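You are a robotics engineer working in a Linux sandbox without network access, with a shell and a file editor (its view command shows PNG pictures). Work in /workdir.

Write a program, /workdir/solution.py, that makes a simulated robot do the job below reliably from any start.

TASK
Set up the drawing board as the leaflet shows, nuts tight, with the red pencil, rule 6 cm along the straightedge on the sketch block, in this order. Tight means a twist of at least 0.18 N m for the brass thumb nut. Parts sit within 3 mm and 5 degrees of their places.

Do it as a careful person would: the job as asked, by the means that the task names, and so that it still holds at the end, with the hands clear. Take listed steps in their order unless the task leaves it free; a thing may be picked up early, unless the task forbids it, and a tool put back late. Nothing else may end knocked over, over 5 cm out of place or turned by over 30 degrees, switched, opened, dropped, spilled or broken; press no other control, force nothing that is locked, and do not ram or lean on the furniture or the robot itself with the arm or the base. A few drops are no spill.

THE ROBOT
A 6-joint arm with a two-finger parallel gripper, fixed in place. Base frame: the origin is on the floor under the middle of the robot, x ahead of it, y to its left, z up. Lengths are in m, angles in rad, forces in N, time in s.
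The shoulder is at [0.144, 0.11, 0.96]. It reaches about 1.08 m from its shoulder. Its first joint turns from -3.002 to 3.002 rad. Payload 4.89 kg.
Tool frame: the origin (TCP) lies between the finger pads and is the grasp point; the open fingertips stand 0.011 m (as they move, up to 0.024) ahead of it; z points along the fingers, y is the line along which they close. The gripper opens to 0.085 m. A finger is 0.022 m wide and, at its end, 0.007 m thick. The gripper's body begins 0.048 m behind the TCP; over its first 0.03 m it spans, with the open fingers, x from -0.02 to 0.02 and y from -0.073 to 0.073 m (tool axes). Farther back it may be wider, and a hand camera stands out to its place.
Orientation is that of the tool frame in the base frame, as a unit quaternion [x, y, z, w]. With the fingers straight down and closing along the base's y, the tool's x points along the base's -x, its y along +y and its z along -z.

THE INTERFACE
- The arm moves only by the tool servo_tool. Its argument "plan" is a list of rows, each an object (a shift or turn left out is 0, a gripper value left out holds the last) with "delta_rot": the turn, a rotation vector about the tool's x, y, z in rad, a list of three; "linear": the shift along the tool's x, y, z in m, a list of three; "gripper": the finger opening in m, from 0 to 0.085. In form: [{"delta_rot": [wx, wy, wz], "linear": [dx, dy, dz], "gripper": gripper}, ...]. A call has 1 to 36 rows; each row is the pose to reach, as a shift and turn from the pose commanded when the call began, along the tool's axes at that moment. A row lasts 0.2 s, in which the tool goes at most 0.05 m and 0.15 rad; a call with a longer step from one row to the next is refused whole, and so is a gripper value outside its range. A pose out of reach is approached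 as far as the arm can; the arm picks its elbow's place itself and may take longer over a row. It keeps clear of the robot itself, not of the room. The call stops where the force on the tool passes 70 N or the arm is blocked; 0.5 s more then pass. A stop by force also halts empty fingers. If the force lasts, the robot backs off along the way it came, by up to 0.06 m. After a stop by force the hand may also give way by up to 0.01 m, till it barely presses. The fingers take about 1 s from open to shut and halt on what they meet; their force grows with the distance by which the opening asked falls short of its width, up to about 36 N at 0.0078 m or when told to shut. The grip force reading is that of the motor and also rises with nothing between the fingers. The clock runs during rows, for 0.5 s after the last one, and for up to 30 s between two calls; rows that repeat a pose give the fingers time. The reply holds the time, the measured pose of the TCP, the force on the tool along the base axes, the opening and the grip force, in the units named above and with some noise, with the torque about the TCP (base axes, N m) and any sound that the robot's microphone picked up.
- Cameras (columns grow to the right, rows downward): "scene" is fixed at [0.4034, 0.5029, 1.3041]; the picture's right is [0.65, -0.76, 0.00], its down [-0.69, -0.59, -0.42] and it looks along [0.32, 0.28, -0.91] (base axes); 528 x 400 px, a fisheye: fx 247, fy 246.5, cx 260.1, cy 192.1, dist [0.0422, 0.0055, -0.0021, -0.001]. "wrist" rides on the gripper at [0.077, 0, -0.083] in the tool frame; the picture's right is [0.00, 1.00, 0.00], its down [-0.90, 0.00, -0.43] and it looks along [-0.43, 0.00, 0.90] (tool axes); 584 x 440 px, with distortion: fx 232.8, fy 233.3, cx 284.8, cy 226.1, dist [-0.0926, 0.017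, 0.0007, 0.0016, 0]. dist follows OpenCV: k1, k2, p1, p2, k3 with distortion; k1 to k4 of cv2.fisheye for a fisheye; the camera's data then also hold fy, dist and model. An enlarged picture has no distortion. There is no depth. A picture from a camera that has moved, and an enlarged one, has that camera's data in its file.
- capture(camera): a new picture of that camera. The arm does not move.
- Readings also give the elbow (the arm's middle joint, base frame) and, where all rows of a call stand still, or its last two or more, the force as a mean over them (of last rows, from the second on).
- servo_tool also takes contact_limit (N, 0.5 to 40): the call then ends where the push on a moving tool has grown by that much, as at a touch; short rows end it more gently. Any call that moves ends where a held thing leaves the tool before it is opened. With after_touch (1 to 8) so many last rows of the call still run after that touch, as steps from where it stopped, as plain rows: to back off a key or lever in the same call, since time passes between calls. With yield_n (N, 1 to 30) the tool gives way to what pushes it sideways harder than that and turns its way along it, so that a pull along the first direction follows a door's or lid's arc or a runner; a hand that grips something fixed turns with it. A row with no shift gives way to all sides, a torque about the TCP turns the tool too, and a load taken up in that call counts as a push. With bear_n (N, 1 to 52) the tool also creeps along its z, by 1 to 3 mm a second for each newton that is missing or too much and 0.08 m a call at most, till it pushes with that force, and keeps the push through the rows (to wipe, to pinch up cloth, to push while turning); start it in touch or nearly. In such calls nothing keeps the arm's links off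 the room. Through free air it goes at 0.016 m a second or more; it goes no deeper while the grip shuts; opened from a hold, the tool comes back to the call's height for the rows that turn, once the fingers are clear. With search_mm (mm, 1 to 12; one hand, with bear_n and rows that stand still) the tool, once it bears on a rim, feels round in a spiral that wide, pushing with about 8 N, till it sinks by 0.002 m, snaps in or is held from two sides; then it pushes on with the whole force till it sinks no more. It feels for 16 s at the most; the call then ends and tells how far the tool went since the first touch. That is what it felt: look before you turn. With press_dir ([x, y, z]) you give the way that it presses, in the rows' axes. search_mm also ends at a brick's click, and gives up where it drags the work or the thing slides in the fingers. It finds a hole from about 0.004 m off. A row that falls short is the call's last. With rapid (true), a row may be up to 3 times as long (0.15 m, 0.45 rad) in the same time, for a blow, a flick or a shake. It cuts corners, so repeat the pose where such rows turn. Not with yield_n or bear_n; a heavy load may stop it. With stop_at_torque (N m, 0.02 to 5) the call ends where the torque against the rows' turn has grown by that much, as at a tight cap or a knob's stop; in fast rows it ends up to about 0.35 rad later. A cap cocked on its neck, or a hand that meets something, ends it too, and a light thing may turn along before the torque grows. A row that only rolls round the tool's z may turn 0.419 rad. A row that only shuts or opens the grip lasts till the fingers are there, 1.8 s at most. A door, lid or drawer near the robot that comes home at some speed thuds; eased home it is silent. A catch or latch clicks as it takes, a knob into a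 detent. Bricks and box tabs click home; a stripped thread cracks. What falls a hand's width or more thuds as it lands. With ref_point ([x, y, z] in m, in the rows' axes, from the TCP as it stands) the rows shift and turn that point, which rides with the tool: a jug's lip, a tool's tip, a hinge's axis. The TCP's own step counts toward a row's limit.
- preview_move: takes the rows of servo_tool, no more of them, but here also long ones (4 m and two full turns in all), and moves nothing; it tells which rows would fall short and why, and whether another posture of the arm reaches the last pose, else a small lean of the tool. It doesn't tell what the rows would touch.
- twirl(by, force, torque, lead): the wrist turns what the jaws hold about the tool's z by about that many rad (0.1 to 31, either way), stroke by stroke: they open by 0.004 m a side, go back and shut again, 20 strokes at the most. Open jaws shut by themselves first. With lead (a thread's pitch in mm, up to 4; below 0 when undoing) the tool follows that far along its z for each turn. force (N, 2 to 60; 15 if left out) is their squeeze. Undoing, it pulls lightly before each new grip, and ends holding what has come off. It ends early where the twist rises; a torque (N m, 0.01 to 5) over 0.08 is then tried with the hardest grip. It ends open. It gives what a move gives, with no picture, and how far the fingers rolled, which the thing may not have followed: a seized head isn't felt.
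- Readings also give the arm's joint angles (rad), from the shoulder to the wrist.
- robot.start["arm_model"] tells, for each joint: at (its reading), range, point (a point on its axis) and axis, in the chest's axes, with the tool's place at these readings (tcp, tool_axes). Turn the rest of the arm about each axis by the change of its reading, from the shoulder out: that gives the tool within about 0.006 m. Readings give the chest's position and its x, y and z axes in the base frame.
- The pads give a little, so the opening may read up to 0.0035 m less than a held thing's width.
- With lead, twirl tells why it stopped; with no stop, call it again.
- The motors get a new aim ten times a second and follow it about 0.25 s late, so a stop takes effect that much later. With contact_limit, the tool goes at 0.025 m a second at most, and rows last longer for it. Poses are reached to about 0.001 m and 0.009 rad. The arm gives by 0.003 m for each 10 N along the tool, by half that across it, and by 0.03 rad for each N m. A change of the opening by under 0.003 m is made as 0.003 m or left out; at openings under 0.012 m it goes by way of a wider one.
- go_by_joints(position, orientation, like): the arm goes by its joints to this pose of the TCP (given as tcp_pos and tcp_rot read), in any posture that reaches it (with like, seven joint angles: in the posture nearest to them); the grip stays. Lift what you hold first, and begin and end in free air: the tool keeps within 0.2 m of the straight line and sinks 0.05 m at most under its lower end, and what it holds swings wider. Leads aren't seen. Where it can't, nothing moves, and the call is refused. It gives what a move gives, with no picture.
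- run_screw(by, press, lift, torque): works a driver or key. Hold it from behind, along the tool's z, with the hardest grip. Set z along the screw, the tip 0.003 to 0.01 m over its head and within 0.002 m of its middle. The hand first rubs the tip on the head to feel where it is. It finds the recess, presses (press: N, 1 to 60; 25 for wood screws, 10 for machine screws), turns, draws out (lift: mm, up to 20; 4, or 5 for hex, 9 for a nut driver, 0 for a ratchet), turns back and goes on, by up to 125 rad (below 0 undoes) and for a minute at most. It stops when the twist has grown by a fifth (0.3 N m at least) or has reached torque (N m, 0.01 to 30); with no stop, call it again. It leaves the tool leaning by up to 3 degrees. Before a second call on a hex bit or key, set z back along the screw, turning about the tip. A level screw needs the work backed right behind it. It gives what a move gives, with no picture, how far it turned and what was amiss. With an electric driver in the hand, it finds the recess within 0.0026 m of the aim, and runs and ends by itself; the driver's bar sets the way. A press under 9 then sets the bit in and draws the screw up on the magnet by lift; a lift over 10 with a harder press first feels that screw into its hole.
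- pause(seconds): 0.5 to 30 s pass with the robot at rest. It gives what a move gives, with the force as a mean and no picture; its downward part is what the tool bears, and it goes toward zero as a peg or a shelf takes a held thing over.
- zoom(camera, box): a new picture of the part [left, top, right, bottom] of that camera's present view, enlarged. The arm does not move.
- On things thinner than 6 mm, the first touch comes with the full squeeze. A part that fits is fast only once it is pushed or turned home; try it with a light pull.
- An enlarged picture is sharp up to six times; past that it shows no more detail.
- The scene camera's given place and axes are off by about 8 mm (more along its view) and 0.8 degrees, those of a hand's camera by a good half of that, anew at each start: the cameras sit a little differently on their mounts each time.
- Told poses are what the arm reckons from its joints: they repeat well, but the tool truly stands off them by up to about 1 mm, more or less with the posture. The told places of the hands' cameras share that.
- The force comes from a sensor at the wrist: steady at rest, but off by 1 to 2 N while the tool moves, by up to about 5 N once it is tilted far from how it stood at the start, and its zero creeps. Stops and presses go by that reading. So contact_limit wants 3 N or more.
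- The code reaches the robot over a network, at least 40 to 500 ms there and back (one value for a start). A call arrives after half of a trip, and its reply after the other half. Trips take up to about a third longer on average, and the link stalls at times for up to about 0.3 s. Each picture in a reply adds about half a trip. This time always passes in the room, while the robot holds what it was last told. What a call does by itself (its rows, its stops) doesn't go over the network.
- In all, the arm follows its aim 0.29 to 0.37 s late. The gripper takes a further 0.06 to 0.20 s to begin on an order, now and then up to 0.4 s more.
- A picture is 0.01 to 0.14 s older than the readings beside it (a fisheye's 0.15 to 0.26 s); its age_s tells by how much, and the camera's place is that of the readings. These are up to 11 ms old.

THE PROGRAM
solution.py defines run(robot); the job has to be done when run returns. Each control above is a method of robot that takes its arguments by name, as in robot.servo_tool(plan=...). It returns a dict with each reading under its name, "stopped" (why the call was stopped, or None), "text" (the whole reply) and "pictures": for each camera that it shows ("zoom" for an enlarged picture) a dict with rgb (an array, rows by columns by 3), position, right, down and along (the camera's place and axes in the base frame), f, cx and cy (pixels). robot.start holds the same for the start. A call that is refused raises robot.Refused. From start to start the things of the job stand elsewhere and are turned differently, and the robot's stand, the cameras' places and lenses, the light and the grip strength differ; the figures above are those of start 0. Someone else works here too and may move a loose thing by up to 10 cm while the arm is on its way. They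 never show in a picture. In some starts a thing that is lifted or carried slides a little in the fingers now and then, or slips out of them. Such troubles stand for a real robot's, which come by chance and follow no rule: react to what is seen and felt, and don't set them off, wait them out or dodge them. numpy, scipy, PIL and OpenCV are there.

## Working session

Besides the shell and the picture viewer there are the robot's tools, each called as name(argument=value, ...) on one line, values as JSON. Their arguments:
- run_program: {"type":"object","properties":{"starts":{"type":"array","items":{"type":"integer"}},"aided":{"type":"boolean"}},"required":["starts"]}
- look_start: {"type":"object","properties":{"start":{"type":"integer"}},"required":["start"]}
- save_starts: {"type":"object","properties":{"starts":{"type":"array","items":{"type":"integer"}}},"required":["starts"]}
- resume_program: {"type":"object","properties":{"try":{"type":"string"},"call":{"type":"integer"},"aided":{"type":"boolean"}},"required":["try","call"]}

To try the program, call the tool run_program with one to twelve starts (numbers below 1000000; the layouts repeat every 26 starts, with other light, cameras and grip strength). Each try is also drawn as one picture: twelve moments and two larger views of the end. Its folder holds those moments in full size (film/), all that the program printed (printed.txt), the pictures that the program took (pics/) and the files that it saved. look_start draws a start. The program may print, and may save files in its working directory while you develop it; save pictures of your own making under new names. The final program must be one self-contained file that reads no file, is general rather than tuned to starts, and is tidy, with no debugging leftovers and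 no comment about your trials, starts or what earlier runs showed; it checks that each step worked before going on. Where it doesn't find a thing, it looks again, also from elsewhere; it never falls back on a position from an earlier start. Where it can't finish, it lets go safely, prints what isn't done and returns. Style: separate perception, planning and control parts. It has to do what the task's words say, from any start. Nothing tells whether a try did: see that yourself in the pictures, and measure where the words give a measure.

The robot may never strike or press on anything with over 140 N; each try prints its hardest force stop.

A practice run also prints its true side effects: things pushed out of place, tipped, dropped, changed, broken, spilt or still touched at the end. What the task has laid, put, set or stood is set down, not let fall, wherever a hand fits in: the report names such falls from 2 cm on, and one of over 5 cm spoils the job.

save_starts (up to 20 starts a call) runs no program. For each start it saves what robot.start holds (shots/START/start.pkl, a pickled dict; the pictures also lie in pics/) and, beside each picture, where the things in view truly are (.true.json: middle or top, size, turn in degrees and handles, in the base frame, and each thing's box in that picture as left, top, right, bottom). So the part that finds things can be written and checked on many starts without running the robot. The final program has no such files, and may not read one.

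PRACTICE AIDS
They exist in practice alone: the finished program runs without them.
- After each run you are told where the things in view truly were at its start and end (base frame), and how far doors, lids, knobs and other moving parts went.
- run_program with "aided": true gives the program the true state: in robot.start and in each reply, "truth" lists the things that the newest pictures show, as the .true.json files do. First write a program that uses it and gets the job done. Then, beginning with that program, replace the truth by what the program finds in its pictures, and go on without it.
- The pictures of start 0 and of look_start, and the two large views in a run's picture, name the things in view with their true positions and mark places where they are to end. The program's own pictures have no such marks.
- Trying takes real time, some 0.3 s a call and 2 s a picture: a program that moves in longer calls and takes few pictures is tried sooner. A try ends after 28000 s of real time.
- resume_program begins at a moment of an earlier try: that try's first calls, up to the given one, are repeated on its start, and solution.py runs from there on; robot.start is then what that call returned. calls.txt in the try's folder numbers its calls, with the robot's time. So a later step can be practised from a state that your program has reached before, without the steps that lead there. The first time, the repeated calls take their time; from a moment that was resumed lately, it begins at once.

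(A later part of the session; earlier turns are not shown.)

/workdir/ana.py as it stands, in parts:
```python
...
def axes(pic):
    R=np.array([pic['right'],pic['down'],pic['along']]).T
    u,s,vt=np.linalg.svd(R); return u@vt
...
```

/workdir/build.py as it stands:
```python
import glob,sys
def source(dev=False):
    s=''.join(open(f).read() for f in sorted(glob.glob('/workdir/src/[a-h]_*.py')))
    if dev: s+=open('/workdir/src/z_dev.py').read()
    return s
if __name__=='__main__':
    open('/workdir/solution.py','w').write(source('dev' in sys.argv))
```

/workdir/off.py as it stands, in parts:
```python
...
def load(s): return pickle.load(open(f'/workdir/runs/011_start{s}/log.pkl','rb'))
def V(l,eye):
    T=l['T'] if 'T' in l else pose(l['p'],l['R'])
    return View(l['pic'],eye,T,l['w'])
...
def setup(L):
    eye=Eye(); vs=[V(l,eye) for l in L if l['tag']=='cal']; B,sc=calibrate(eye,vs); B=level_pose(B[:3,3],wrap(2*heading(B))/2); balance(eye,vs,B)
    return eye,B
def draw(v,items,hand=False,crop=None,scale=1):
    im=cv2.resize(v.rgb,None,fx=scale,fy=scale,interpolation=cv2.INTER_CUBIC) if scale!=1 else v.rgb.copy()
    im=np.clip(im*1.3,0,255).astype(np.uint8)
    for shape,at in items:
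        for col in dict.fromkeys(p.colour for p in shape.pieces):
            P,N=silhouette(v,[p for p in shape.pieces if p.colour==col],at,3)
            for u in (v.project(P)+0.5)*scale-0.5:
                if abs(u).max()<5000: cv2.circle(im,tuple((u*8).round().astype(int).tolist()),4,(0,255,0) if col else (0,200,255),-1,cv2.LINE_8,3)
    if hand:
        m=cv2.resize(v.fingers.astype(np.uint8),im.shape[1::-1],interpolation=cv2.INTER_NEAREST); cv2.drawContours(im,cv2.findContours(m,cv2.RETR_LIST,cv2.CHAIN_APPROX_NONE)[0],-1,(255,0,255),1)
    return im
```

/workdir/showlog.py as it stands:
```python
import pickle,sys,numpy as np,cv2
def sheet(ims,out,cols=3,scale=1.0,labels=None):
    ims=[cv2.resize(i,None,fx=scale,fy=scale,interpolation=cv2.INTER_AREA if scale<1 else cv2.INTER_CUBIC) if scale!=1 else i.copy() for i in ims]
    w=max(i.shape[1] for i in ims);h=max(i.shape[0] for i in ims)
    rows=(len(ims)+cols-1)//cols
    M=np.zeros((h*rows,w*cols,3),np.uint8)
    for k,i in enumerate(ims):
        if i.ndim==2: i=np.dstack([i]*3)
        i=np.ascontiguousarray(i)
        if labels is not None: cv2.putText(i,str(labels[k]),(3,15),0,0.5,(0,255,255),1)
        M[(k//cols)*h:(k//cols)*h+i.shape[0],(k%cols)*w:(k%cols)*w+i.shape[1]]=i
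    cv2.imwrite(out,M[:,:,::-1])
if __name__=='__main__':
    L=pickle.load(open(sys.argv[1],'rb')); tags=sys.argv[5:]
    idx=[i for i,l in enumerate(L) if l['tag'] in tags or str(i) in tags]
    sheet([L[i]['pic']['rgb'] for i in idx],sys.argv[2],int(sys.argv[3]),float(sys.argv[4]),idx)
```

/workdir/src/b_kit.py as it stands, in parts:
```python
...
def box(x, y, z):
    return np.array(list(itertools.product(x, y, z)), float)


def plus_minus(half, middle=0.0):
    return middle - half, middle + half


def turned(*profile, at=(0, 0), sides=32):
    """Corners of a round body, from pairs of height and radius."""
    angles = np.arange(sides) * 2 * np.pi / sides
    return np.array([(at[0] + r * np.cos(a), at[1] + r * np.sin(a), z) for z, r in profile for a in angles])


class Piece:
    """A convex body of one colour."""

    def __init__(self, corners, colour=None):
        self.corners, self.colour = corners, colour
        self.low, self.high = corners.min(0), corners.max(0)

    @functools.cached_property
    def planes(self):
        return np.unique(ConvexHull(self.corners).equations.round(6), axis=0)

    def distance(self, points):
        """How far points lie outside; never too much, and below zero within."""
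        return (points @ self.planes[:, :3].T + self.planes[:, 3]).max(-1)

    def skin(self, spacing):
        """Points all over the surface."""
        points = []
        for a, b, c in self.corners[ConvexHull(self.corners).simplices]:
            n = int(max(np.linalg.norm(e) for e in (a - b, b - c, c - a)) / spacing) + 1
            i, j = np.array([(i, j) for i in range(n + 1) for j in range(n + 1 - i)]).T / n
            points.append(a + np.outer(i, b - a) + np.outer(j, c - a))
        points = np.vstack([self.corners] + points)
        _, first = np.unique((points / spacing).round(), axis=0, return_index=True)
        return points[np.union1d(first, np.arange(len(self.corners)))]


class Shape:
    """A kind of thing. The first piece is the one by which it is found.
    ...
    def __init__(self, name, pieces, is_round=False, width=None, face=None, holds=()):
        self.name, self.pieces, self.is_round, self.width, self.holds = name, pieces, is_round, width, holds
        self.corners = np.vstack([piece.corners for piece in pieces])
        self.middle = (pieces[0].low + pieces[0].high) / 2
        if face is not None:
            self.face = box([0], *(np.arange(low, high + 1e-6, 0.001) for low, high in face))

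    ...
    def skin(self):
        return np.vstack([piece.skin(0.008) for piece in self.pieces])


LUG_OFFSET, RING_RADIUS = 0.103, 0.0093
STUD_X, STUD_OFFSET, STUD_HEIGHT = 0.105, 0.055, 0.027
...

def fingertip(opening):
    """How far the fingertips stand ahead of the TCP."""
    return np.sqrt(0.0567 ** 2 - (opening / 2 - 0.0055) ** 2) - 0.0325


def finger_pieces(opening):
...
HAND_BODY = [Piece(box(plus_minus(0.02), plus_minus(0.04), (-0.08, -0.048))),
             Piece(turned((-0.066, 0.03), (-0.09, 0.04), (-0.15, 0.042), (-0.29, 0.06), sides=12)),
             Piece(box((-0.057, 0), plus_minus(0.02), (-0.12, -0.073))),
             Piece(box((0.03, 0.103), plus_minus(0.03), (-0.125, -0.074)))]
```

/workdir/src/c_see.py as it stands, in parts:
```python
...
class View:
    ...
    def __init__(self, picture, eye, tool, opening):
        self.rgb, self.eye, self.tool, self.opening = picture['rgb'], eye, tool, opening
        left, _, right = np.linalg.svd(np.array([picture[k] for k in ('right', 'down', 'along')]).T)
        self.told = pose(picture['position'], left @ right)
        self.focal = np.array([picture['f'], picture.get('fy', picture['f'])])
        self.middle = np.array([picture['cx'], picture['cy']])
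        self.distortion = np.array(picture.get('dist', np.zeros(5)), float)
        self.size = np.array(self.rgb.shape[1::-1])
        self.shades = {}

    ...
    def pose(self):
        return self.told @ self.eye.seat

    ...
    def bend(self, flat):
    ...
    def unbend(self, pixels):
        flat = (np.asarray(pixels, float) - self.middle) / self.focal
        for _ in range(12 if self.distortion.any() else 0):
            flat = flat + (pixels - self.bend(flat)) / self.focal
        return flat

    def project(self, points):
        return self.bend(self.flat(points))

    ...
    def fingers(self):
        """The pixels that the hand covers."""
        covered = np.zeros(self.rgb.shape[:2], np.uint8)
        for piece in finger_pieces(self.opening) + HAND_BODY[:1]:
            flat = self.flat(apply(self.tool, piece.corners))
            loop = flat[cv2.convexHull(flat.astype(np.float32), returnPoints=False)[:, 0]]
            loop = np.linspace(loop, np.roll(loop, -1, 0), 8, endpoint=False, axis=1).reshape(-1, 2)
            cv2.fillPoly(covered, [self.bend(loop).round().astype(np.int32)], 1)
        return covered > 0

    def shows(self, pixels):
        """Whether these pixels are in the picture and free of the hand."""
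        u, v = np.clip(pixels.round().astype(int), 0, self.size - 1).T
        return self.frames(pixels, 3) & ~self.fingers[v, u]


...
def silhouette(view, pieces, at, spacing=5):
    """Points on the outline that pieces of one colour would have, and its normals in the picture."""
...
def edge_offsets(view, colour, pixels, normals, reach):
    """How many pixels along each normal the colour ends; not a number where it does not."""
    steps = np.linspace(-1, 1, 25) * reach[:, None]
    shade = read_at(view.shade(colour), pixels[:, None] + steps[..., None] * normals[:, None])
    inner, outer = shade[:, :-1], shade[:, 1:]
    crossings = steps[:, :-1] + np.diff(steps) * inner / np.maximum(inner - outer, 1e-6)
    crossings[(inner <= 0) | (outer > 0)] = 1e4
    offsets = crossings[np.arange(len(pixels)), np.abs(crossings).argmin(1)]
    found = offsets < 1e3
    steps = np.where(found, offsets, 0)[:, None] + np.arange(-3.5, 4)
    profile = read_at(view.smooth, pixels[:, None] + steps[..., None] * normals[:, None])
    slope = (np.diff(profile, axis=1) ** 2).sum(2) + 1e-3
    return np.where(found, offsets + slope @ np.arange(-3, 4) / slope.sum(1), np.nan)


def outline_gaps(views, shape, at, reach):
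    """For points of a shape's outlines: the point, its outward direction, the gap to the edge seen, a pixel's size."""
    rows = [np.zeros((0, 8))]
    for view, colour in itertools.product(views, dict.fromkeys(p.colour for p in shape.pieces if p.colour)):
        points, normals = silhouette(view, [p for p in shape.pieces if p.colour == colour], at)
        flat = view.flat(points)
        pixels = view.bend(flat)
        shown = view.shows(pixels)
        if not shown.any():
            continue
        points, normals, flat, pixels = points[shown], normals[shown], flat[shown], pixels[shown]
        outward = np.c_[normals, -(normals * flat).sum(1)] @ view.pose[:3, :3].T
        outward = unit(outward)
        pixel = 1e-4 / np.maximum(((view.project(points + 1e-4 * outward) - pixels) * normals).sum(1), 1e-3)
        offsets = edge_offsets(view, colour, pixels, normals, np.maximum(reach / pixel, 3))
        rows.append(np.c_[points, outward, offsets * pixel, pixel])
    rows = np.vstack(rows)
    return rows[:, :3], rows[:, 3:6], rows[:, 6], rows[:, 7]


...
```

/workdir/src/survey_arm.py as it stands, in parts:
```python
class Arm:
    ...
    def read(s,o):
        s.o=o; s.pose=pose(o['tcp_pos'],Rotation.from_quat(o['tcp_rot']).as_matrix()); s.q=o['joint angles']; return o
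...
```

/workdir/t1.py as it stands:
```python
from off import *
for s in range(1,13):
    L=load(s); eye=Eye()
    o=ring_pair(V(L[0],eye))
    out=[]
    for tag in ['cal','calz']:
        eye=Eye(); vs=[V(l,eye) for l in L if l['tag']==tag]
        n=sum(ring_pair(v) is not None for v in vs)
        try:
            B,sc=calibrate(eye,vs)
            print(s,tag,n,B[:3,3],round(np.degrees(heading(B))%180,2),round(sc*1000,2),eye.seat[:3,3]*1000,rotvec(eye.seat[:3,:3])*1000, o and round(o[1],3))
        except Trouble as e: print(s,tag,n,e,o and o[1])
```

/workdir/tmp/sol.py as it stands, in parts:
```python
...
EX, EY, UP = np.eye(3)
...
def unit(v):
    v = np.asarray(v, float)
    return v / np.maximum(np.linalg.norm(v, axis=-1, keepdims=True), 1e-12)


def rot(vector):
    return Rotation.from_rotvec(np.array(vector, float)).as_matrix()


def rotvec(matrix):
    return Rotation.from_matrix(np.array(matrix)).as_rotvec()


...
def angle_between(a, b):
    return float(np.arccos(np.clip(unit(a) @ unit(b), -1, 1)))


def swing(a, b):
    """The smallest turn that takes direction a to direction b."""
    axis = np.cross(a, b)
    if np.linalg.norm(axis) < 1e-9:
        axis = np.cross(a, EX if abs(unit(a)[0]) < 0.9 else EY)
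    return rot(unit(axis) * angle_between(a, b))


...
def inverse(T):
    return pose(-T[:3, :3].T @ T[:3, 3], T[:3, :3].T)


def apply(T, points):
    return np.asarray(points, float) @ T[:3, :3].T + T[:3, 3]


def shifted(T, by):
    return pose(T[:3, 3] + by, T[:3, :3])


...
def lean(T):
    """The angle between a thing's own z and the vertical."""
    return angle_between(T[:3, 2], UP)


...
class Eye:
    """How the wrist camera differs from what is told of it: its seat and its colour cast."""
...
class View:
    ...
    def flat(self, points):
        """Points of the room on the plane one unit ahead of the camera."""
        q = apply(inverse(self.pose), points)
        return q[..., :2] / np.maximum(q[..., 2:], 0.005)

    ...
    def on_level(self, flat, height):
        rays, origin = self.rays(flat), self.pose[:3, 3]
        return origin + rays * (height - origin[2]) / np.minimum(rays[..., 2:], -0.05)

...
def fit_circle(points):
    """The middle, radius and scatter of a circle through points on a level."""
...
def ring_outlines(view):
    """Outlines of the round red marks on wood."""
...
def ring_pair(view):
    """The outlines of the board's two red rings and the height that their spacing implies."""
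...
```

```bash
cd /workdir && cat > t6.py <<'E'
from off import *
def cen(v):
    return [v.flat(np.r_[fit_circle(v.on_level(o,0.76))[0],0.76]) for o in ring_outlines(v)]
def cmp(w,z):
    out=[]
    for a in cen(w):
        for b in cen(z):
            if np.linalg.norm(a-b)<0.02: out.append(np.r_[(a-b)*w.focal,a])
    return out
for s in range(1,13):
    L=load(s); eye,B=setup(L); D=[]
    for i in range(1,11,2): D+=cmp(V(L[i],eye),V(L[i+1],eye))
    D=np.array(D); print(s,len(D),D[:,:2].mean(0),D[:,:2].std(0), L[1]['pic']['cx'],L[1]['pic']['cy'],L[2]['pic']['cx'],L[2]['pic']['cy'],L[2]['pic']['rgb'].shape, ring_pair(V(L[0],eye)) is not None, ring_pair(V(L[0],Eye())) is not None)
L=pickle.load(open('runs/004_start0/log.pkl','rb')); eye,B=setup(L); D=[]
for i in range(0,32,4):
    for j in (1,2): D+=cmp(V(L[i],eye),V(L[i+j],eye))
print(np.array(D))
print({k:v for k,v in L[1]['pic'].items() if k!='rgb'},L[1]['box']);print({k:v for k,v in L[0]['pic'].items() if k!='rgb'})
E
python3 t6.py
```

```text
1 8 [-0.2276 -0.3711] [0.0806 0.1102] 284.8 226.1 295.4 362.5 (443, 584, 3) True True
2 7 [-0.2484 -0.5793] [0.1083 0.1053] 284.8 226.1 295.4 362.5 (443, 584, 3) True True
3 8 [-0.2931 -0.3032] [0.0955 0.1308] 284.8 226.1 295.4 362.5 (443, 584, 3) True True
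4 8 [-0.2929 -0.2389] [0.0669 0.0773] 284.8 226.1 293.2 362.5 (443, 584, 3) True True
5 8 [-0.2392 -0.2604] [0.1215 0.1217] 284.8 226.1 295.4 362.5 (443, 584, 3) True True
6 8 [-0.2083 -0.3301] [0.0877 0.1209] 284.8 226.1 293.2 362.5 (443, 584, 3) True True
7 10 [-0.3044 -0.1516] [0.1463 0.2118] 284.8 226.1 295.4 364.5 (443, 584, 3) True True
8 8 [-0.2714 -0.2751] [0.0796 0.1627] 284.8 226.1 295.4 360.4 (443, 584, 3) True True
9 9 [-0.0827 -0.2164] [0.2365 0.1997] 284.8 226.1 295.4 364.5 (443, 584, 3) True True
10 10 [-0.2552 -0.2752] [0.0775 0.1728] 284.8 226.1 293.1 366.7 (443, 584, 3) True True
11 8 [-0.2799 -0.3252] [0.0968 0.179 ] 284.8 226.1 293.2 363.5 (443, 584, 3) True True
12 8 [-0.2381 -0.2899] [0.1457 0.1018] 284.8 226.1 293.2 364.5 (443, 584, 3) True True
[[-0.3581 -0.4568 -0.3442 -0.2016]
 [-0.378  -0.5033  0.3308 -0.2057]
 [-0.3667 -0.4025 -0.5987 -0.1771]
 [-0.353  -0.4538  0.5814 -0.1955]
 [-0.5258 -0.3181 -0.5138 -0.1436]
 [-0.259  -0.368   0.497  -0.1503]
 [-0.3664 -0.3243 -0.709  -0.4446]
 [-0.2375 -0.4556  0.6838 -0.4527]
 [-0.3563 -0.3613 -0.0717 -0.9016]
 [-0.4983 -0.48    0.0121  0.1166]
 [-0.3857 -0.487   0.4539 -0.6163]
 [-0.3844 -0.494  -0.3788  0.0239]
 [-0.4771 -0.4844 -0.0236  0.1425]
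 [-0.4581 -0.4008  0.0426 -0.8421]
 [-0.3649 -0.4914  0.3662  0.022 ]
 [-0.2967 -0.325  -0.4737 -0.606 ]]
{'position': array([0.5184, 0.3902, 1.0637]), 'right': array([-0.0007,  1.    ,  0.0006]), 'down': array([0.9028, 0.0004, 0.43  ]), 'along': array([ 0.43  ,  0.0008, -0.9028]), 'f': 1171.1, 'cx': 693.9, 'cy': 429.6, 'age_s': 0.037} [np.float64(153.57188546765852), np.float64(145.94757659984413), np.float64(263.5718854676585), np.float64(228.7775765998441)]
{'position': array([0.5184, 0.3902, 1.0637]), 'right': array([-0.0007,  1.    ,  0.0006]), 'down': array([0.9028, 0.0004, 0.43  ]), 'along': array([ 0.43  ,  0.0008, -0.9028]), 'f': 232.8, 'cx': 284.8, 'cy': 226.1, 'fy': 233.3, 'dist': array([-0.0926,  0.017 ,  0.0007,  0.0016,  0.    ]), 'model': 'radial', 'age_s': 0.024}
```

```bash
cd /workdir && sed -i "s/self.middle = np.array(\[picture\['cx'\], picture\['cy'\]\])/self.middle = np.array([picture['cx'], picture['cy']]) - 0.5/" src/c_see.py && python3 t5.py | sed 's/np.float64//g' && python3 t1.py | grep ' cal '
```

```text
{'r': 12.64, 'z0': 3.45, 'rc': 8.35} support [0.87 0.92 0.7  0.68 0.88 0.95 0.78 0.75 0.66 0.71 0.8  0.92 0.95 0.85 0.73 0.92 0.74 0.87 0.84 0.77 0.86 0.79 0.83 0.83]
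[((0.7404), (1.8)), ((0.7408), (6.4)), ((0.7396), (4.4)), ((0.74), (0.4)), ((0.7376), (49.3)), ((0.7332), (16.5)), ((0.7396), (2.1)), ((0.7387), (0.8)), ((0.7396), (0.5)), ((0.7395), (1.4)), ((0.7389), (1.9)), ((0.7386), (0.5)), ((0.7336), (15.6)), ((0.7364), (42.4)), ((0.7399), (8.3)), ((0.7407), (1.9)), ((0.7401), (5.0)), ((0.74), (1.9)), ((0.732), (2.4)), ((0.7406), (0.7)), ((0.7398), (6.5)), ((0.739), (7.1)), ((0.7371), (41.6)), ((0.7404), (1.1))]
{'rf': 6.83, 'z0': 25.06, 'rh': 7.22, 'rt': 6.55, 'z1': 43.91, 'rp': 2.79, 'zp': 1.16} support [0.9  0.9  0.9  0.86 0.88 0.82 0.73 0.8  0.64 0.66 0.83 0.79 0.82 0.76 0.8  0.83 0.85 0.96 0.83 0.91 0.86 0.84 0.84 0.79]
[((0.7311), (1.1)), ((0.74), (0.3)), ((0.739), (0.2)), ((0.7391), (0.9)), ((0.7391), (0.1)), ((0.7388), (0.6)), ((0.7384), (0.2)), ((0.7385), (0.5)), ((0.738), (0.2)), ((0.7392), (0.3)), ((0.7383), (0.7)), ((0.7383), (0.7)), ((0.7391), (0.9)), ((0.74), (0.1)), ((0.7398), (0.5)), ((0.7403), (0.4)), ((0.7395), (0.7)), ((0.7397), (0.7)), ((0.74), (0.3)), ((0.7303), (0.7)), ((0.7393), (0.7)), ((0.7393), (0.7)), ((0.7401), (0.5)), ((0.7402), (0.4))]
{'r': 5.51} support [0.52 0.42 0.67 0.49 0.53 0.46 0.51 0.35 0.45 0.54 0.63 0.36]
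[((0.7379), (1.5)), ((0.7392), (1.4)), ((0.7323), (1.6)), ((0.7357), (1.4)), ((0.7361), (1.6)), ((0.7331), (1.5)), ((0.7323), (1.5)), ((0.7366), (1.5)), ((0.7399), (1.5)), ((0.7344), (1.7)), ((0.736), (1.5)), ((0.7392), (1.6))]
{'rx': 15.07, 'ry': 55.08, 'rz': 28.0, 'hx': 22.02, 'hc': 99.81, 'hy': 22.09, 'hz': 54.97} support [0.89 0.87 0.92 0.75 0.8  0.89 0.83 0.8  0.81 0.94 0.87 0.7 ]
[[ 0.0349 -0.2203 -0.02   -0.0039 -0.0005 -0.0011]
 [ 0.0353 -0.2201 -0.0203  0.0003 -0.0019 -0.0013]
 [ 0.0349 -0.22   -0.0203 -0.0009 -0.003  -0.0029]
 [ 0.0352 -0.22   -0.0202  0.0035  0.002  -0.005 ]
 [ 0.0353 -0.2202 -0.0206  0.0097 -0.0023 -0.0071]
 [ 0.0349 -0.22   -0.0204 -0.0032 -0.0013 -0.0038]
 [ 0.0351 -0.2201 -0.0201  0.0043 -0.0022 -0.0028]
 [ 0.0352 -0.2202 -0.0199  0.0066 -0.0063 -0.0014]
 [ 0.035  -0.22   -0.0198 -0.0018 -0.0018 -0.0017]
 [ 0.0352 -0.2205 -0.0202 -0.0062 -0.0068  0.0038]
 [ 0.035  -0.2198 -0.0196 -0.004   0.0026 -0.0019]
 [ 0.0351 -0.2199 -0.02   -0.0007 -0.0003  0.0001]]
1 cal 5 [0.6954 0.2401 0.7603] 179.99 0.12 [2.6139 1.7593 2.5185] [7.3314 0.2873 7.1049] 0.764
2 cal 5 [0.5447 0.3398 0.7598] 179.89 0.09 [ 3.4145 -5.9362  2.5709] [ 3.3244 -4.3238 -2.2159] 0.766
3 cal 5 [0.6955 0.3391 0.7597] 179.82 0.1 [ 0.2338  3.2084 -9.715 ] [-4.9745 -0.0236  4.6305] 0.748
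4 cal 5 [0.6945 0.2899 0.7593] 179.73 0.12 [-1.8705 -1.2751 -0.9427] [-1.1098 -1.0648  6.9663] 0.759
5 cal 5 [0.6954 0.2405 0.7595] 179.52 0.1 [0.405  1.3404 1.7872] [ 0.1761 -2.3333 -8.0416] 0.76
6 cal 5 [0.6949 0.1883 0.7591] 179.87 0.08 [ 2.5535  0.1055 -2.9394] [-8.4673 -8.5073  2.6476] 0.754
7 cal 5 [0.5948 0.2899 0.7598] 179.9 0.11 [ -2.14     0.0681 -15.304 ] [ 4.0833 -0.7246  0.9467] 0.747
8 cal 5 [0.5455 0.2408 0.7602] 179.87 0.07 [ 1.5976  6.388  10.8873] [-3.1195 -4.5914 -0.8982] 0.766
9 cal 5 [0.6954 0.3402 0.7599] 0.01 0.1 [-4.4083 -0.6424 -8.3395] [ 4.2141 -0.8351 -1.7618] 0.754
10 cal 5 [0.6964 0.2399 0.7601] 0.27 0.15 [  3.4945  -1.2038 -15.079 ] [-0.0581  5.2215 -5.5352] 0.748
11 cal 5 [0.5951 0.2402 0.7594] 179.92 0.11 [ 2.6022  1.8919 -2.9582] [  5.0297  -5.4155 -14.1509] 0.756
12 cal 5 [0.595  0.3903 0.7606] 179.99 0.1 [ 1.9768 -1.918  -3.0951] [ 0.4613  1.1942 -5.148 ] 0.759
```

```bash
cd /workdir && python3 - <<'E'
s=open('src/b_kit.py').read()
s=s.replace('''    """A convex body of one colour."""

    def __init__(self, corners, colour=None):
        self.corners, self.colour = corners, colour
''','''    """A convex body of one colour, or a flat mark that faces up (1) or down (-1)."""

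    def __init__(self, corners, colour=None, facing=0):
        self.corners, self.colour, self.facing = corners, colour, facing
''')
s=s.replace('''    def skin(self, spacing):''','''    def hides(self, points, eye):
        """Whether the body stands between each point and an eye."""
        start = points @ self.planes[:, :3].T + self.planes[:, 3] + 0.0003
        slope = (eye - points) @ self.planes[:, :3].T + 1e-12
        crossing = -start / slope
        return np.where(slope < 0, crossing, 0).max(1).clip(0) < np.where(slope > 0, crossing, 1).min(1)

    def skin(self, spacing):''')
s=s.replace('''        self.corners = np.vstack([piece.corners for piece in pieces])
''','''        self.solids = [piece for piece in pieces if not piece.facing]
        self.corners = np.vstack([piece.corners for piece in pieces])
''').replace("piece.skin(0.008) for piece in self.pieces","piece.skin(0.008) for piece in self.solids")
a=s.index('LUG_OFFSET, RING'); b=s.index('def fingertip')
s=s[:a]+'''class Thing:
    """A shape at a pose."""

    def __init__(self, shape, at):
        self.shape, self.at = shape, at

    @property
    def middle(self):
        return apply(self.at, self.shape.middle)

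    @property
    def corners(self):
        return apply(self.at, self.shape.corners)


def mark(radius, height, colour, at=(0, 0), facing=1):
    return Piece(turned((height, radius), at=at), colour, facing)


LUG_OFFSET, RING_RADIUS = 0.103, 0.0093
STUD_X, STUD_OFFSET, STUD_HEIGHT = 0.105, 0.055, 0.027
BOARD_HEIGHT, MAT_HEIGHT, PAPER_HEIGHT, SPINE_HEIGHT, LUG_HEIGHT = 0.020, 0.009, 0.005, 0.016, 0.010
PLATE_HALF_WIDTH, PIN_LENGTH, HOLDER_X, HOLDER_HEIGHT, HOLDER_DEPTH = 0.022, 0.0245, 0.1, 0.055, 0.051
SIDES = (1, -1)

BOARD = Shape('drawing board', [
    Piece(box((-0.09, 0.13), plus_minus(0.125), (-BOARD_HEIGHT, 0))),
    *(mark(RING_RADIUS, 0, 'red', (0, s * LUG_OFFSET)) for s in SIDES),
    *(Piece(turned((0, 0.0029), (STUD_HEIGHT - 0.001, 0.0029), (STUD_HEIGHT, 0.002), at=(STUD_X, s * STUD_OFFSET),
                   sides=16), 'brass') for s in SIDES)])

BLOCK = Shape('sketch block', [
    Piece(box(plus_minus(0.012), plus_minus(0.08), (0, SPINE_HEIGHT)), 'blue'),
    Piece(box((-0.158, -0.012), plus_minus(0.08), (0, PAPER_HEIGHT)), 'white')],
    width=0.024, face=(plus_minus(0.08), (0.006, SPINE_HEIGHT)),
    holds=[((0, y, 0.012), bite) for y in (0, 0.03, -0.03, 0.06, -0.06) for bite in (0.0045, 0, -0.005)])

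STRAIGHTEDGE = Shape('straightedge', [
    Piece(box(plus_minus(0.007), plus_minus(0.06), (0.003, 0.02)), 'warm'),
    Piece(box(plus_minus(PLATE_HALF_WIDTH), plus_minus(0.09), (0, 0.003)), 'grey'),
    *(Piece(box(plus_minus(0.013), plus_minus(0.013, s * LUG_OFFSET), (0, LUG_HEIGHT)), 'grey') for s in SIDES),
    *(mark(0.0036, LUG_HEIGHT, 'dark', (0, s * LUG_OFFSET)) for s in SIDES)],
    width=0.014, face=(plus_minus(0.06), (0.004, 0.02)),
    holds=[((0, y, 0.012), bite) for y in (0, 0.03, -0.03) for bite in (0.006, 0.001, -0.004)])

NUT = Shape('thumb nut', [
    Piece(turned((0.0035, 0.0127), (0.015, 0.0127)), 'brass'),
    Piece(turned((0, 0.0084), (0.0035, 0.0084)), 'brass'),
    mark(0.0033, 0.015, 'dark'), mark(0.0033, 0, 'dark', facing=-1)],
    is_round=True, width=0.026, face=((0, 0), (0.004, 0.015)),
    holds=[((0, 0, 0.009), bite) for bite in (0.005, 0.008, 0.002)])

PEG = Shape('peg', [
    Piece(turned((PIN_LENGTH, 0.0068), (0.0436, 0.0072), (0.0447, 0.0065)), 'brass'),
    Piece(turned((0.0007, 0.0028), (PIN_LENGTH, 0.0028), sides=16), 'brass')],
    is_round=True, width=0.015, face=((0, 0), (0.031, 0.043)),
    holds=[((0, 0, z), bite) for z in (0.037, 0.033) for bite in (0.008, 0.003, -0.002)])

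PENCIL = Shape('red pencil', [
    Piece(turned((0.012, 0.0055), (0.122, 0.0055), sides=12), 'red'),
    Piece(turned((0, 0.0003), (0.012, 0.0045), sides=12)),
    Piece(turned((0.122, 0.0056), (0.128, 0.0045), (0.145, 0.004), sides=12), 'pale')],
    is_round=True, width=0.011, face=((0, 0), (0.02, 0.12)),
    holds=[((0, 0, 0.102), 0.019), ((0, 0, 0.11), 0.019), ((0, 0, 0.085), 0.008), ((0, 0, 0.075), -0.004)])

KIT = Shape('kit board', [
    Piece(box(plus_minus(0.015), plus_minus(0.055), (0, 0.028)), 'beech'),
    Piece(box(plus_minus(0.022, HOLDER_X), plus_minus(0.022), (0, HOLDER_HEIGHT)), 'beech'),
    Piece(box((-0.14, 0.18), (-0.08, 0.58), (-MAT_HEIGHT, 0))),
    *(Piece(box(plus_minus(0.027, 0.142), plus_minus(0.006, 0.22 + s * 0.072), (0, 0.008))) for s in SIDES)])


'''+s[b:]
open('src/b_kit.py','w').write(s)

s=open('src/c_see.py').read()
s=s.replace("for piece in finger_pieces(self.opening) + HAND_BODY[:1]:","for piece in finger_pieces(self.opening):")
s=s.replace('''    'blue':''','''    'pale': lambda r, g, b: 0.6 - r + g,
    'dark': lambda r, g, b: -g,
    'blue':''')
s=s.replace('''    inner, outer = shade[:, :-1], shade[:, 1:]
''','''    if colour == 'dark':
        low, high = shade.min(1, keepdims=True), shade.max(1, keepdims=True)
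        shade = shade - np.maximum((low + high) / 2, low + 0.2)
    inner, outer = shade[:, :-1], shade[:, 1:]
''')
a=s.index('def outline_gaps')
s=s[:a]+'''def hidden(points, eye, things):
    """Whether any of the things stands between each point and an eye."""
    covered = np.zeros(len(points), bool)
    for thing in things:
        local, seat = apply(inverse(thing.at), points), apply(inverse(thing.at), eye)
        low, high = np.minimum(local.min(0), seat), np.maximum(local.max(0), seat)
        for piece in thing.shape.solids:
            if np.all(piece.low < high) and np.all(piece.high > low):
                covered |= piece.hides(local, seat)
    return covered


def outline_gaps(views, thing, reach, others):
    """For points of a thing's outlines: place, outward direction, gap to the edge seen, size of a pixel."""
    rows = [np.zeros((0, 8))]
    for view, colour in itertools.product(views, dict.fromkeys(p.colour for p in thing.shape.pieces if p.colour)):
        eye = view.pose[:3, 3]
        slant = unit(eye - thing.middle) @ thing.at[:3, 2]
        pieces = [p for p in thing.shape.pieces if p.colour == colour and (not p.facing or p.facing * slant > 0.3)]
        if not pieces:
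            continue
        points, normals = silhouette(view, pieces, thing.at)
        shown = view.shows(view.project(points))
        if shown.any():
            shown &= ~hidden(points, eye, [thing, *others])
        if not shown.any():
            continue
        points, normals = points[shown], normals[shown]
        flat = view.flat(points)
        pixels = view.bend(flat)
        outward = unit(np.c_[normals, -(normals * flat).sum(1)] @ view.pose[:3, :3].T)
        pixel = 1e-4 / np.maximum(((view.project(points + 1e-4 * outward) - pixels) * normals).sum(1), 1e-3)
        span = min(reach, 0.003) if colour == 'dark' else reach
        offsets = edge_offsets(view, colour, pixels, normals, np.maximum(span / pixel, 3))
        rows.append(np.c_[points, outward, offsets * pixel, pixel])
    rows = np.vstack(rows)
    return rows[:, :3], rows[:, 3:6], rows[:, 6], rows[:, 7]


def support(views, thing, others=()):
    """The share of a thing's outlines that lies on edges of its colours."""
    _, _, gaps, pixel = outline_gaps(views, thing, 0.001, others)
    return float(np.nansum(np.exp(-0.5 * (gaps / (0.0004 + 0.7 * pixel)) ** 2)) / max(len(gaps), 15))


def fit(views, guess, others=(), reach=0.006, shift=0.02, turn=0.5, axes=np.eye(3)):
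    """Moves a thing till its outlines lie on the edges seen. Gives it and its support.

    shift and turn tell how far the guess may be off, along and about the given axes.
    """
    thing = Thing(guess.shape, guess.at)
    doubt = np.r_[np.broadcast_to(shift, 3), np.broadcast_to(turn, 3)]
    into = np.kron(np.eye(2), axes.T) / doubt[:, None]
    for stage in np.repeat(np.geomspace(reach, 0.001, 4), 2):
        points, outward, gaps, pixel = outline_gaps(views, thing, stage, others)
        seen = np.isfinite(gaps)
        if seen.sum() < 6:
            return thing, 0.0
        points, outward, gaps, pixel = points[seen], outward[seen], gaps[seen], pixel[seen]
        middle = thing.middle
        slopes = np.c_[outward, np.cross(points - middle, outward)]
        gone = np.r_[middle - guess.middle, rotvec(thing.at[:3, :3] @ guess.at[:3, :3].T)]
        step = np.zeros(6)
        for _ in range(3):
            weights = 1 / (0.0008 + pixel) / np.hypot(1, (gaps - slopes @ step) / (0.3 * stage + 0.3 * pixel)) ** 1.5
            step = np.linalg.lstsq(np.vstack([slopes * weights[:, None], into]),
                                   np.r_[gaps * weights, -into @ gone], rcond=None)[0]
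        thing.at = pose(middle + step[:3], rot(step[3:])) @ shifted(thing.at, -middle)
    return thing, support(views, thing, others)


def patches(view, colour, height, length, width):
    """The middle and the two ends, as rays, of each patch of a colour that is about so long and wide."""
    mask = (view.shade(colour) > 0) & ~view.fingers
    mask = cv2.morphologyEx(mask.astype(np.uint8), cv2.MORPH_OPEN, np.ones((3, 3), np.uint8))
    count, labels, stats, _ = cv2.connectedComponentsWithStats(mask, connectivity=4)
    found = []
    for k in np.flatnonzero((stats[:count, 4] > 15) & (stats[:count, 4] < 0.1 * mask.size)):
        spots = view.on_level(view.unbend(np.argwhere(labels == k)[:, ::-1]), height)
        spread, directions = np.linalg.eigh(np.cov(spots[:, :2].T))
        across, along = np.sqrt(12 * np.maximum(spread, 0))
        if length[0] < along < length[1] and width[0] < across < width[1]:
            found.append((spots.mean(0), np.r_[directions[:, 1], 0]))
    return found


def sightings(views, colour, heights, length, width, slack):
    """Places where two views agree on such a patch, the best agreed first, each with the way it lies."""
    seen = [[(view.pose[:3, 3], unit(spot - view.pose[:3, 3]), way)
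             for spot, way in patches(view, colour, heights[0] + 0.02, length, width)] for view in views]
    found = []
    for one, other in itertools.combinations(seen, 2):
        for (a, ray_a, way), (b, ray_b, _) in itertools.product(one, other):
            if angle_between(ray_a, ray_b) > 0.2:
                s, t = np.linalg.lstsq(np.c_[ray_a, -ray_b], b - a, rcond=None)[0]
                near_a, near_b = a + s * ray_a, b + t * ray_b
                if np.linalg.norm(near_a - near_b) < slack and heights[0] < near_a[2] < heights[1]:
                    found.append(((near_a + near_b) / 2, way))
    groups = []
    while found:
        spots = np.array([spot for spot, _ in found])
        near = np.linalg.norm(spots[:, None] - spots, axis=2) < 2 * slack
        best = near.sum(1).argmax()
        groups.append((np.median(spots[near[best]], 0), found[best][1]))
        found = [f for f, taken in zip(found, near[best]) if not taken]
    return groups


def attitudes(shape, way):
    """The turns in which a thing may be found, the likeliest first."""
    if not shape.is_round:
        return [rot(UP * (np.arctan2(way[1], way[0]) + s * np.pi / 2)) for s in SIDES]
    if shape is PENCIL:
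        return [np.eye(3), swing(UP, way), swing(UP, -way)]
    around = [rot(UP * a) @ way for a in np.arange(6) * np.pi / 3]
    tilts = (0.7, 1.5, 2.4) if shape is NUT else (1.45,)
    return [np.eye(3), rot(EX * np.pi)] + [rot(np.cross(UP, side) * tilt) for tilt in tilts for side in around]


def identify(views, shapes, spot, way, others, enough):
    """The thing of one of these shapes that best explains what is seen at a spot, and its support."""
    guesses = [(k, Thing(shape, pose(spot - turn @ (shape.middle + UP * slide), turn)))
               for shape in shapes for k, turn in enumerate(attitudes(shape, way))
               for slide in ((0, 0.02) if shape is PENCIL else (0,))]
    best = None, 0.0
    for _, group in itertools.groupby(sorted(guesses, key=lambda g: g[0]), key=lambda g: g[0]):
        for _, guess in group:
            reach = 0.006 if guess.shape in (NUT, PEG) else 0.014
            thing, share = fit(views, guess, others, reach, turn=0.5 if guess.shape.is_round else (0.1, 0.1, 0.3))
            if share > best[1] + 0.02:
                best = thing, share
        if best[1] > enough:
            break
    return best


SIGNS = [((KIT,), (0.08, 0.16), (0.02, 0.07), 0.012),
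         ((BLOCK,), (0.08, 0.2), (0.012, 0.05), 0.015),
         ((STRAIGHTEDGE,), (0.07, 0.16), (0.007, 0.035), 0.012),
         ((PENCIL,), (0.015, 0.2), (0.005, 0.025), 0.008),
         ((NUT, PEG), (0.009, 0.065), (0.007, 0.04), 0.005)]
'''
open('src/c_see.py','w').write(s)
s=open('off.py').read()
s=s.replace("for shape,at in items:\n","for th in items:\n        shape,at=th.shape,th.at\n")
open('off.py','w').write(s)
E
cat > t7.py <<'E'
from off import *
NAMES={'kit board':'ruling kit board','sketch block':'sketch block','straightedge':'steel straightedge','red pencil':'red pencil','thumb nut':'brass thumb nut','peg':'brass peg'}
for s in map(int,sys.argv[1:]):
    L=load(s); eye,B=setup(L); W=[V(l,eye) for l in L if l['tag'] in('parts','blk','over')]+[V(L[i],eye) for i in (1,7)]
    T=[t for l in L for t in l['truth']]
    things=[Thing(BOARD,B)]; table=B[2,3]-0.029
    print('start',s,'board',round(support(W,things[0]),2))
    for shapes,length,width,slack in SIGNS:
        t0=time.time()
        S=sightings(W,shapes[0].pieces[0].colour,(table-0.003,table+0.12),length,width,slack)
        for spot,way in S:
            th,sh=identify(W,shapes,spot,way,things,0.7)
            if th is None: print('   ',shapes[0].name,spot,'none'); continue
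            c=(th.corners.min(0)+th.corners.max(0))/2 if th.shape is not BLOCK else apply(th.at,[-0.073,0,0.008])
            if th.shape is KIT: c=apply(th.at,[0.02,0.25,0.023])
            e=min((np.array(t['centre'])-c for t in T if t['name']==NAMES[th.shape.name]),key=np.linalg.norm)
            print('   ',th.shape.name,(spot-B[:3,3]).round(3),round(sh,2),'tilt',round(np.degrees(lean(th.at))),'err',(e*1000).round(1) if np.linalg.norm(e)<0.02 else 'FALSE',round(time.time()-t0,1))
            if sh>0.5 and np.linalg.norm(e)<0.02: things.append(th)
E
python3 t7.py 1 3 11
```

```text
start 1 board 0.6
    kit board [ 0.039 -0.213 -0.008] 0.78 tilt 0 err [-0.3  0.1 -2.6] 0.5
    kit board [ 0.249 -0.082  0.004] 0.32 tilt 5 err FALSE 0.6
    kit board [0.276 0.079 0.003] 0.21 tilt 2 err FALSE 0.8
    kit board [ 0.135 -0.222  0.03 ] 0.07 tilt 1 err FALSE 1.1
    kit board [ 0.001  0.452 -0.019] 0.18 tilt 1 err FALSE 1.2
    kit board [ 0.161 -0.251 -0.031] 0.05 tilt 0 err FALSE 1.4
    kit board [ 0.144 -0.209 -0.004] 0.06 tilt 1 err FALSE 1.6
    sketch block [-0.005  0.205 -0.012] 0.85 tilt 0 err [-0.2 -0.1 -0.8] 0.2
    straightedge [ 0.179 -0.004 -0.004] 0.66 tilt 2 err [-0.4 -0.2 -0.5] 1.1
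    straightedge [0.29  0.101 0.061] 0.09 tilt 6 err FALSE 1.6
    red pencil [-0.    -0.103 -0.   ] 0.16 tilt 8 err FALSE 1.1
    red pencil [-0.     0.103 -0.   ] 0.11 tilt 16 err FALSE 1.9
    red pencil [ 0.133 -0.22   0.073] 0.53 tilt 2 err [-0.5  0.8 -4.2] 2.6
    red pencil [-0.014 -0.001  0.083] 0.05 tilt 19 err FALSE 3.4
    thumb nut [ 0.072 -0.161 -0.012] 0.64 tilt 15 err [-0.7 -0.3 -1.2] 4.1
    peg [ 0.011 -0.308  0.004] 0.72 tilt 2 err [ 0.1 -0.2 -1.7] 4.4
    thumb nut [ 0.102 -0.275 -0.011] 0.68 tilt 11 err [ 0.1 -0.3 -2.4] 8.2
    peg [ 0.2   -0.277  0.012] 0.7 tilt 2 err [ 0.6 -0.1 -2.6] 8.4
    peg [ 0.109 -0.288 -0.026] 0.66 tilt 5 err FALSE 10.6
    peg [ 0.063 -0.204  0.067] 0.23 tilt 17 err FALSE 13.0
start 3 board 0.55
    kit board [ 0.135 -0.22   0.022] 0.05 tilt 1 err FALSE 0.6
    kit board [ 0.039 -0.215 -0.006] 0.78 tilt 0 err [-1.3  0.9  0.6] 0.8
    kit board [ 0.002  0.454 -0.022] 0.23 tilt 1 err FALSE 1.0
    kit board [ 0.248 -0.112  0.004] 0.26 tilt 8 err FALSE 1.2
    kit board [ 0.152 -0.244 -0.018] 0.09 tilt 2 err FALSE 1.4
    kit board [ 0.281 -0.123 -0.03 ] 0.28 tilt 16 err FALSE 1.7
    kit board [ 0.299 -0.069  0.047] 0.11 tilt 2 err FALSE 1.9
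    sketch block [ 0.035  0.321 -0.011] 0.88 tilt 1 err [-0.9  0.2 -1.1] 0.4
    straightedge [ 0.177 -0.005 -0.   ] 0.67 tilt 2 err [-1.1  1.6  0.2] 0.7
    red pencil [-0.    -0.103  0.   ] 0.15 tilt 5 err FALSE 0.8
    red pencil [ 0.     0.103 -0.   ] 0.12 tilt 11 err FALSE 1.3
    red pencil [ 0.132 -0.221  0.072] 0.67 tilt 179 err [  0.2   1.7 -11.2] 1.8
    red pencil [-0.016 -0.001  0.088] 0.05 tilt 20 err FALSE 2.4
    peg [ 0.063 -0.172  0.009] 0.61 tilt 1 err [-0.   0.9 -1. ] 3.7
    peg [-0.04  -0.184  0.013] 0.62 tilt 5 err [-0.5  1.1 -0.7] 7.2
    thumb nut [ 0.067 -0.309 -0.018] 0.57 tilt 54 err [-0.2  2.7  0.5] 10.9
    thumb nut [ 0.129 -0.311 -0.019] 0.71 tilt 20 err [-0.1  2.3 -2.1] 11.2
    peg [ 0.067 -0.181 -0.005] 0.3 tilt 16 err FALSE 16.0
start 11 board 0.58
    kit board [ 0.242 -0.092  0.008] 0.3 tilt 1 err FALSE 0.7
    kit board [ 0.137 -0.222  0.026] 0.09 tilt 4 err FALSE 1.0
    kit board [ 0.036 -0.221 -0.006] 0.81 tilt 1 err [-1.3 -0.3  1.6] 1.3
    kit board [ 0.158 -0.247 -0.019] 0.06 tilt 0 err FALSE 1.6
    kit board [ 0.264 -0.111 -0.016] 0.33 tilt 6 err FALSE 1.9
    kit board [ 0.217 -0.096  0.038] 0.32 tilt 6 err FALSE 2.2
    sketch block [ 0.112  0.255 -0.016] 0.85 tilt 2 err [-0.3 -0.8 -1.2] 0.5
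    straightedge [ 0.178 -0.005 -0.001] 0.66 tilt 2 err [-0.1 -0.1  0.1] 1.0
    red pencil [-0.    -0.103  0.001] 0.16 tilt 16 err FALSE 1.0
    red pencil [ 0.     0.103 -0.   ] 0.12 tilt 1 err FALSE 1.8
    red pencil [ 0.132 -0.22   0.073] 0.57 tilt 1 err [-0.2  0.2 -3.2] 2.6
    red pencil [-0.014 -0.002  0.086] 0.05 tilt 21 err FALSE 3.6
    thumb nut [-0.099 -0.215 -0.01 ] 0.71 tilt 7 err [ 0.3 -0.8 -3.3] 0.4
    peg [ 0.193 -0.244  0.015] 0.56 tilt 3 err [-0.6 -0.4 -1.1] 4.9
    thumb nut [-0.012 -0.249 -0.01 ] 0.72 tilt 13 err [ 0.2 -0.7 -2.2] 5.2
    peg [ 0.206 -0.284  0.013] 0.57 tilt 2 err [ 0.5 -0.2 -2.8] 10.1
    thumb nut [ 0.225 -0.308 -0.02 ] 0.05 tilt 39 err FALSE 12.3
    thumb nut [ 0.23  -0.279 -0.027] 0.23 tilt 39 err FALSE 15.4
    peg [ 0.177 -0.252  0.04 ] 0.26 tilt 16 err FALSE 20.2
```

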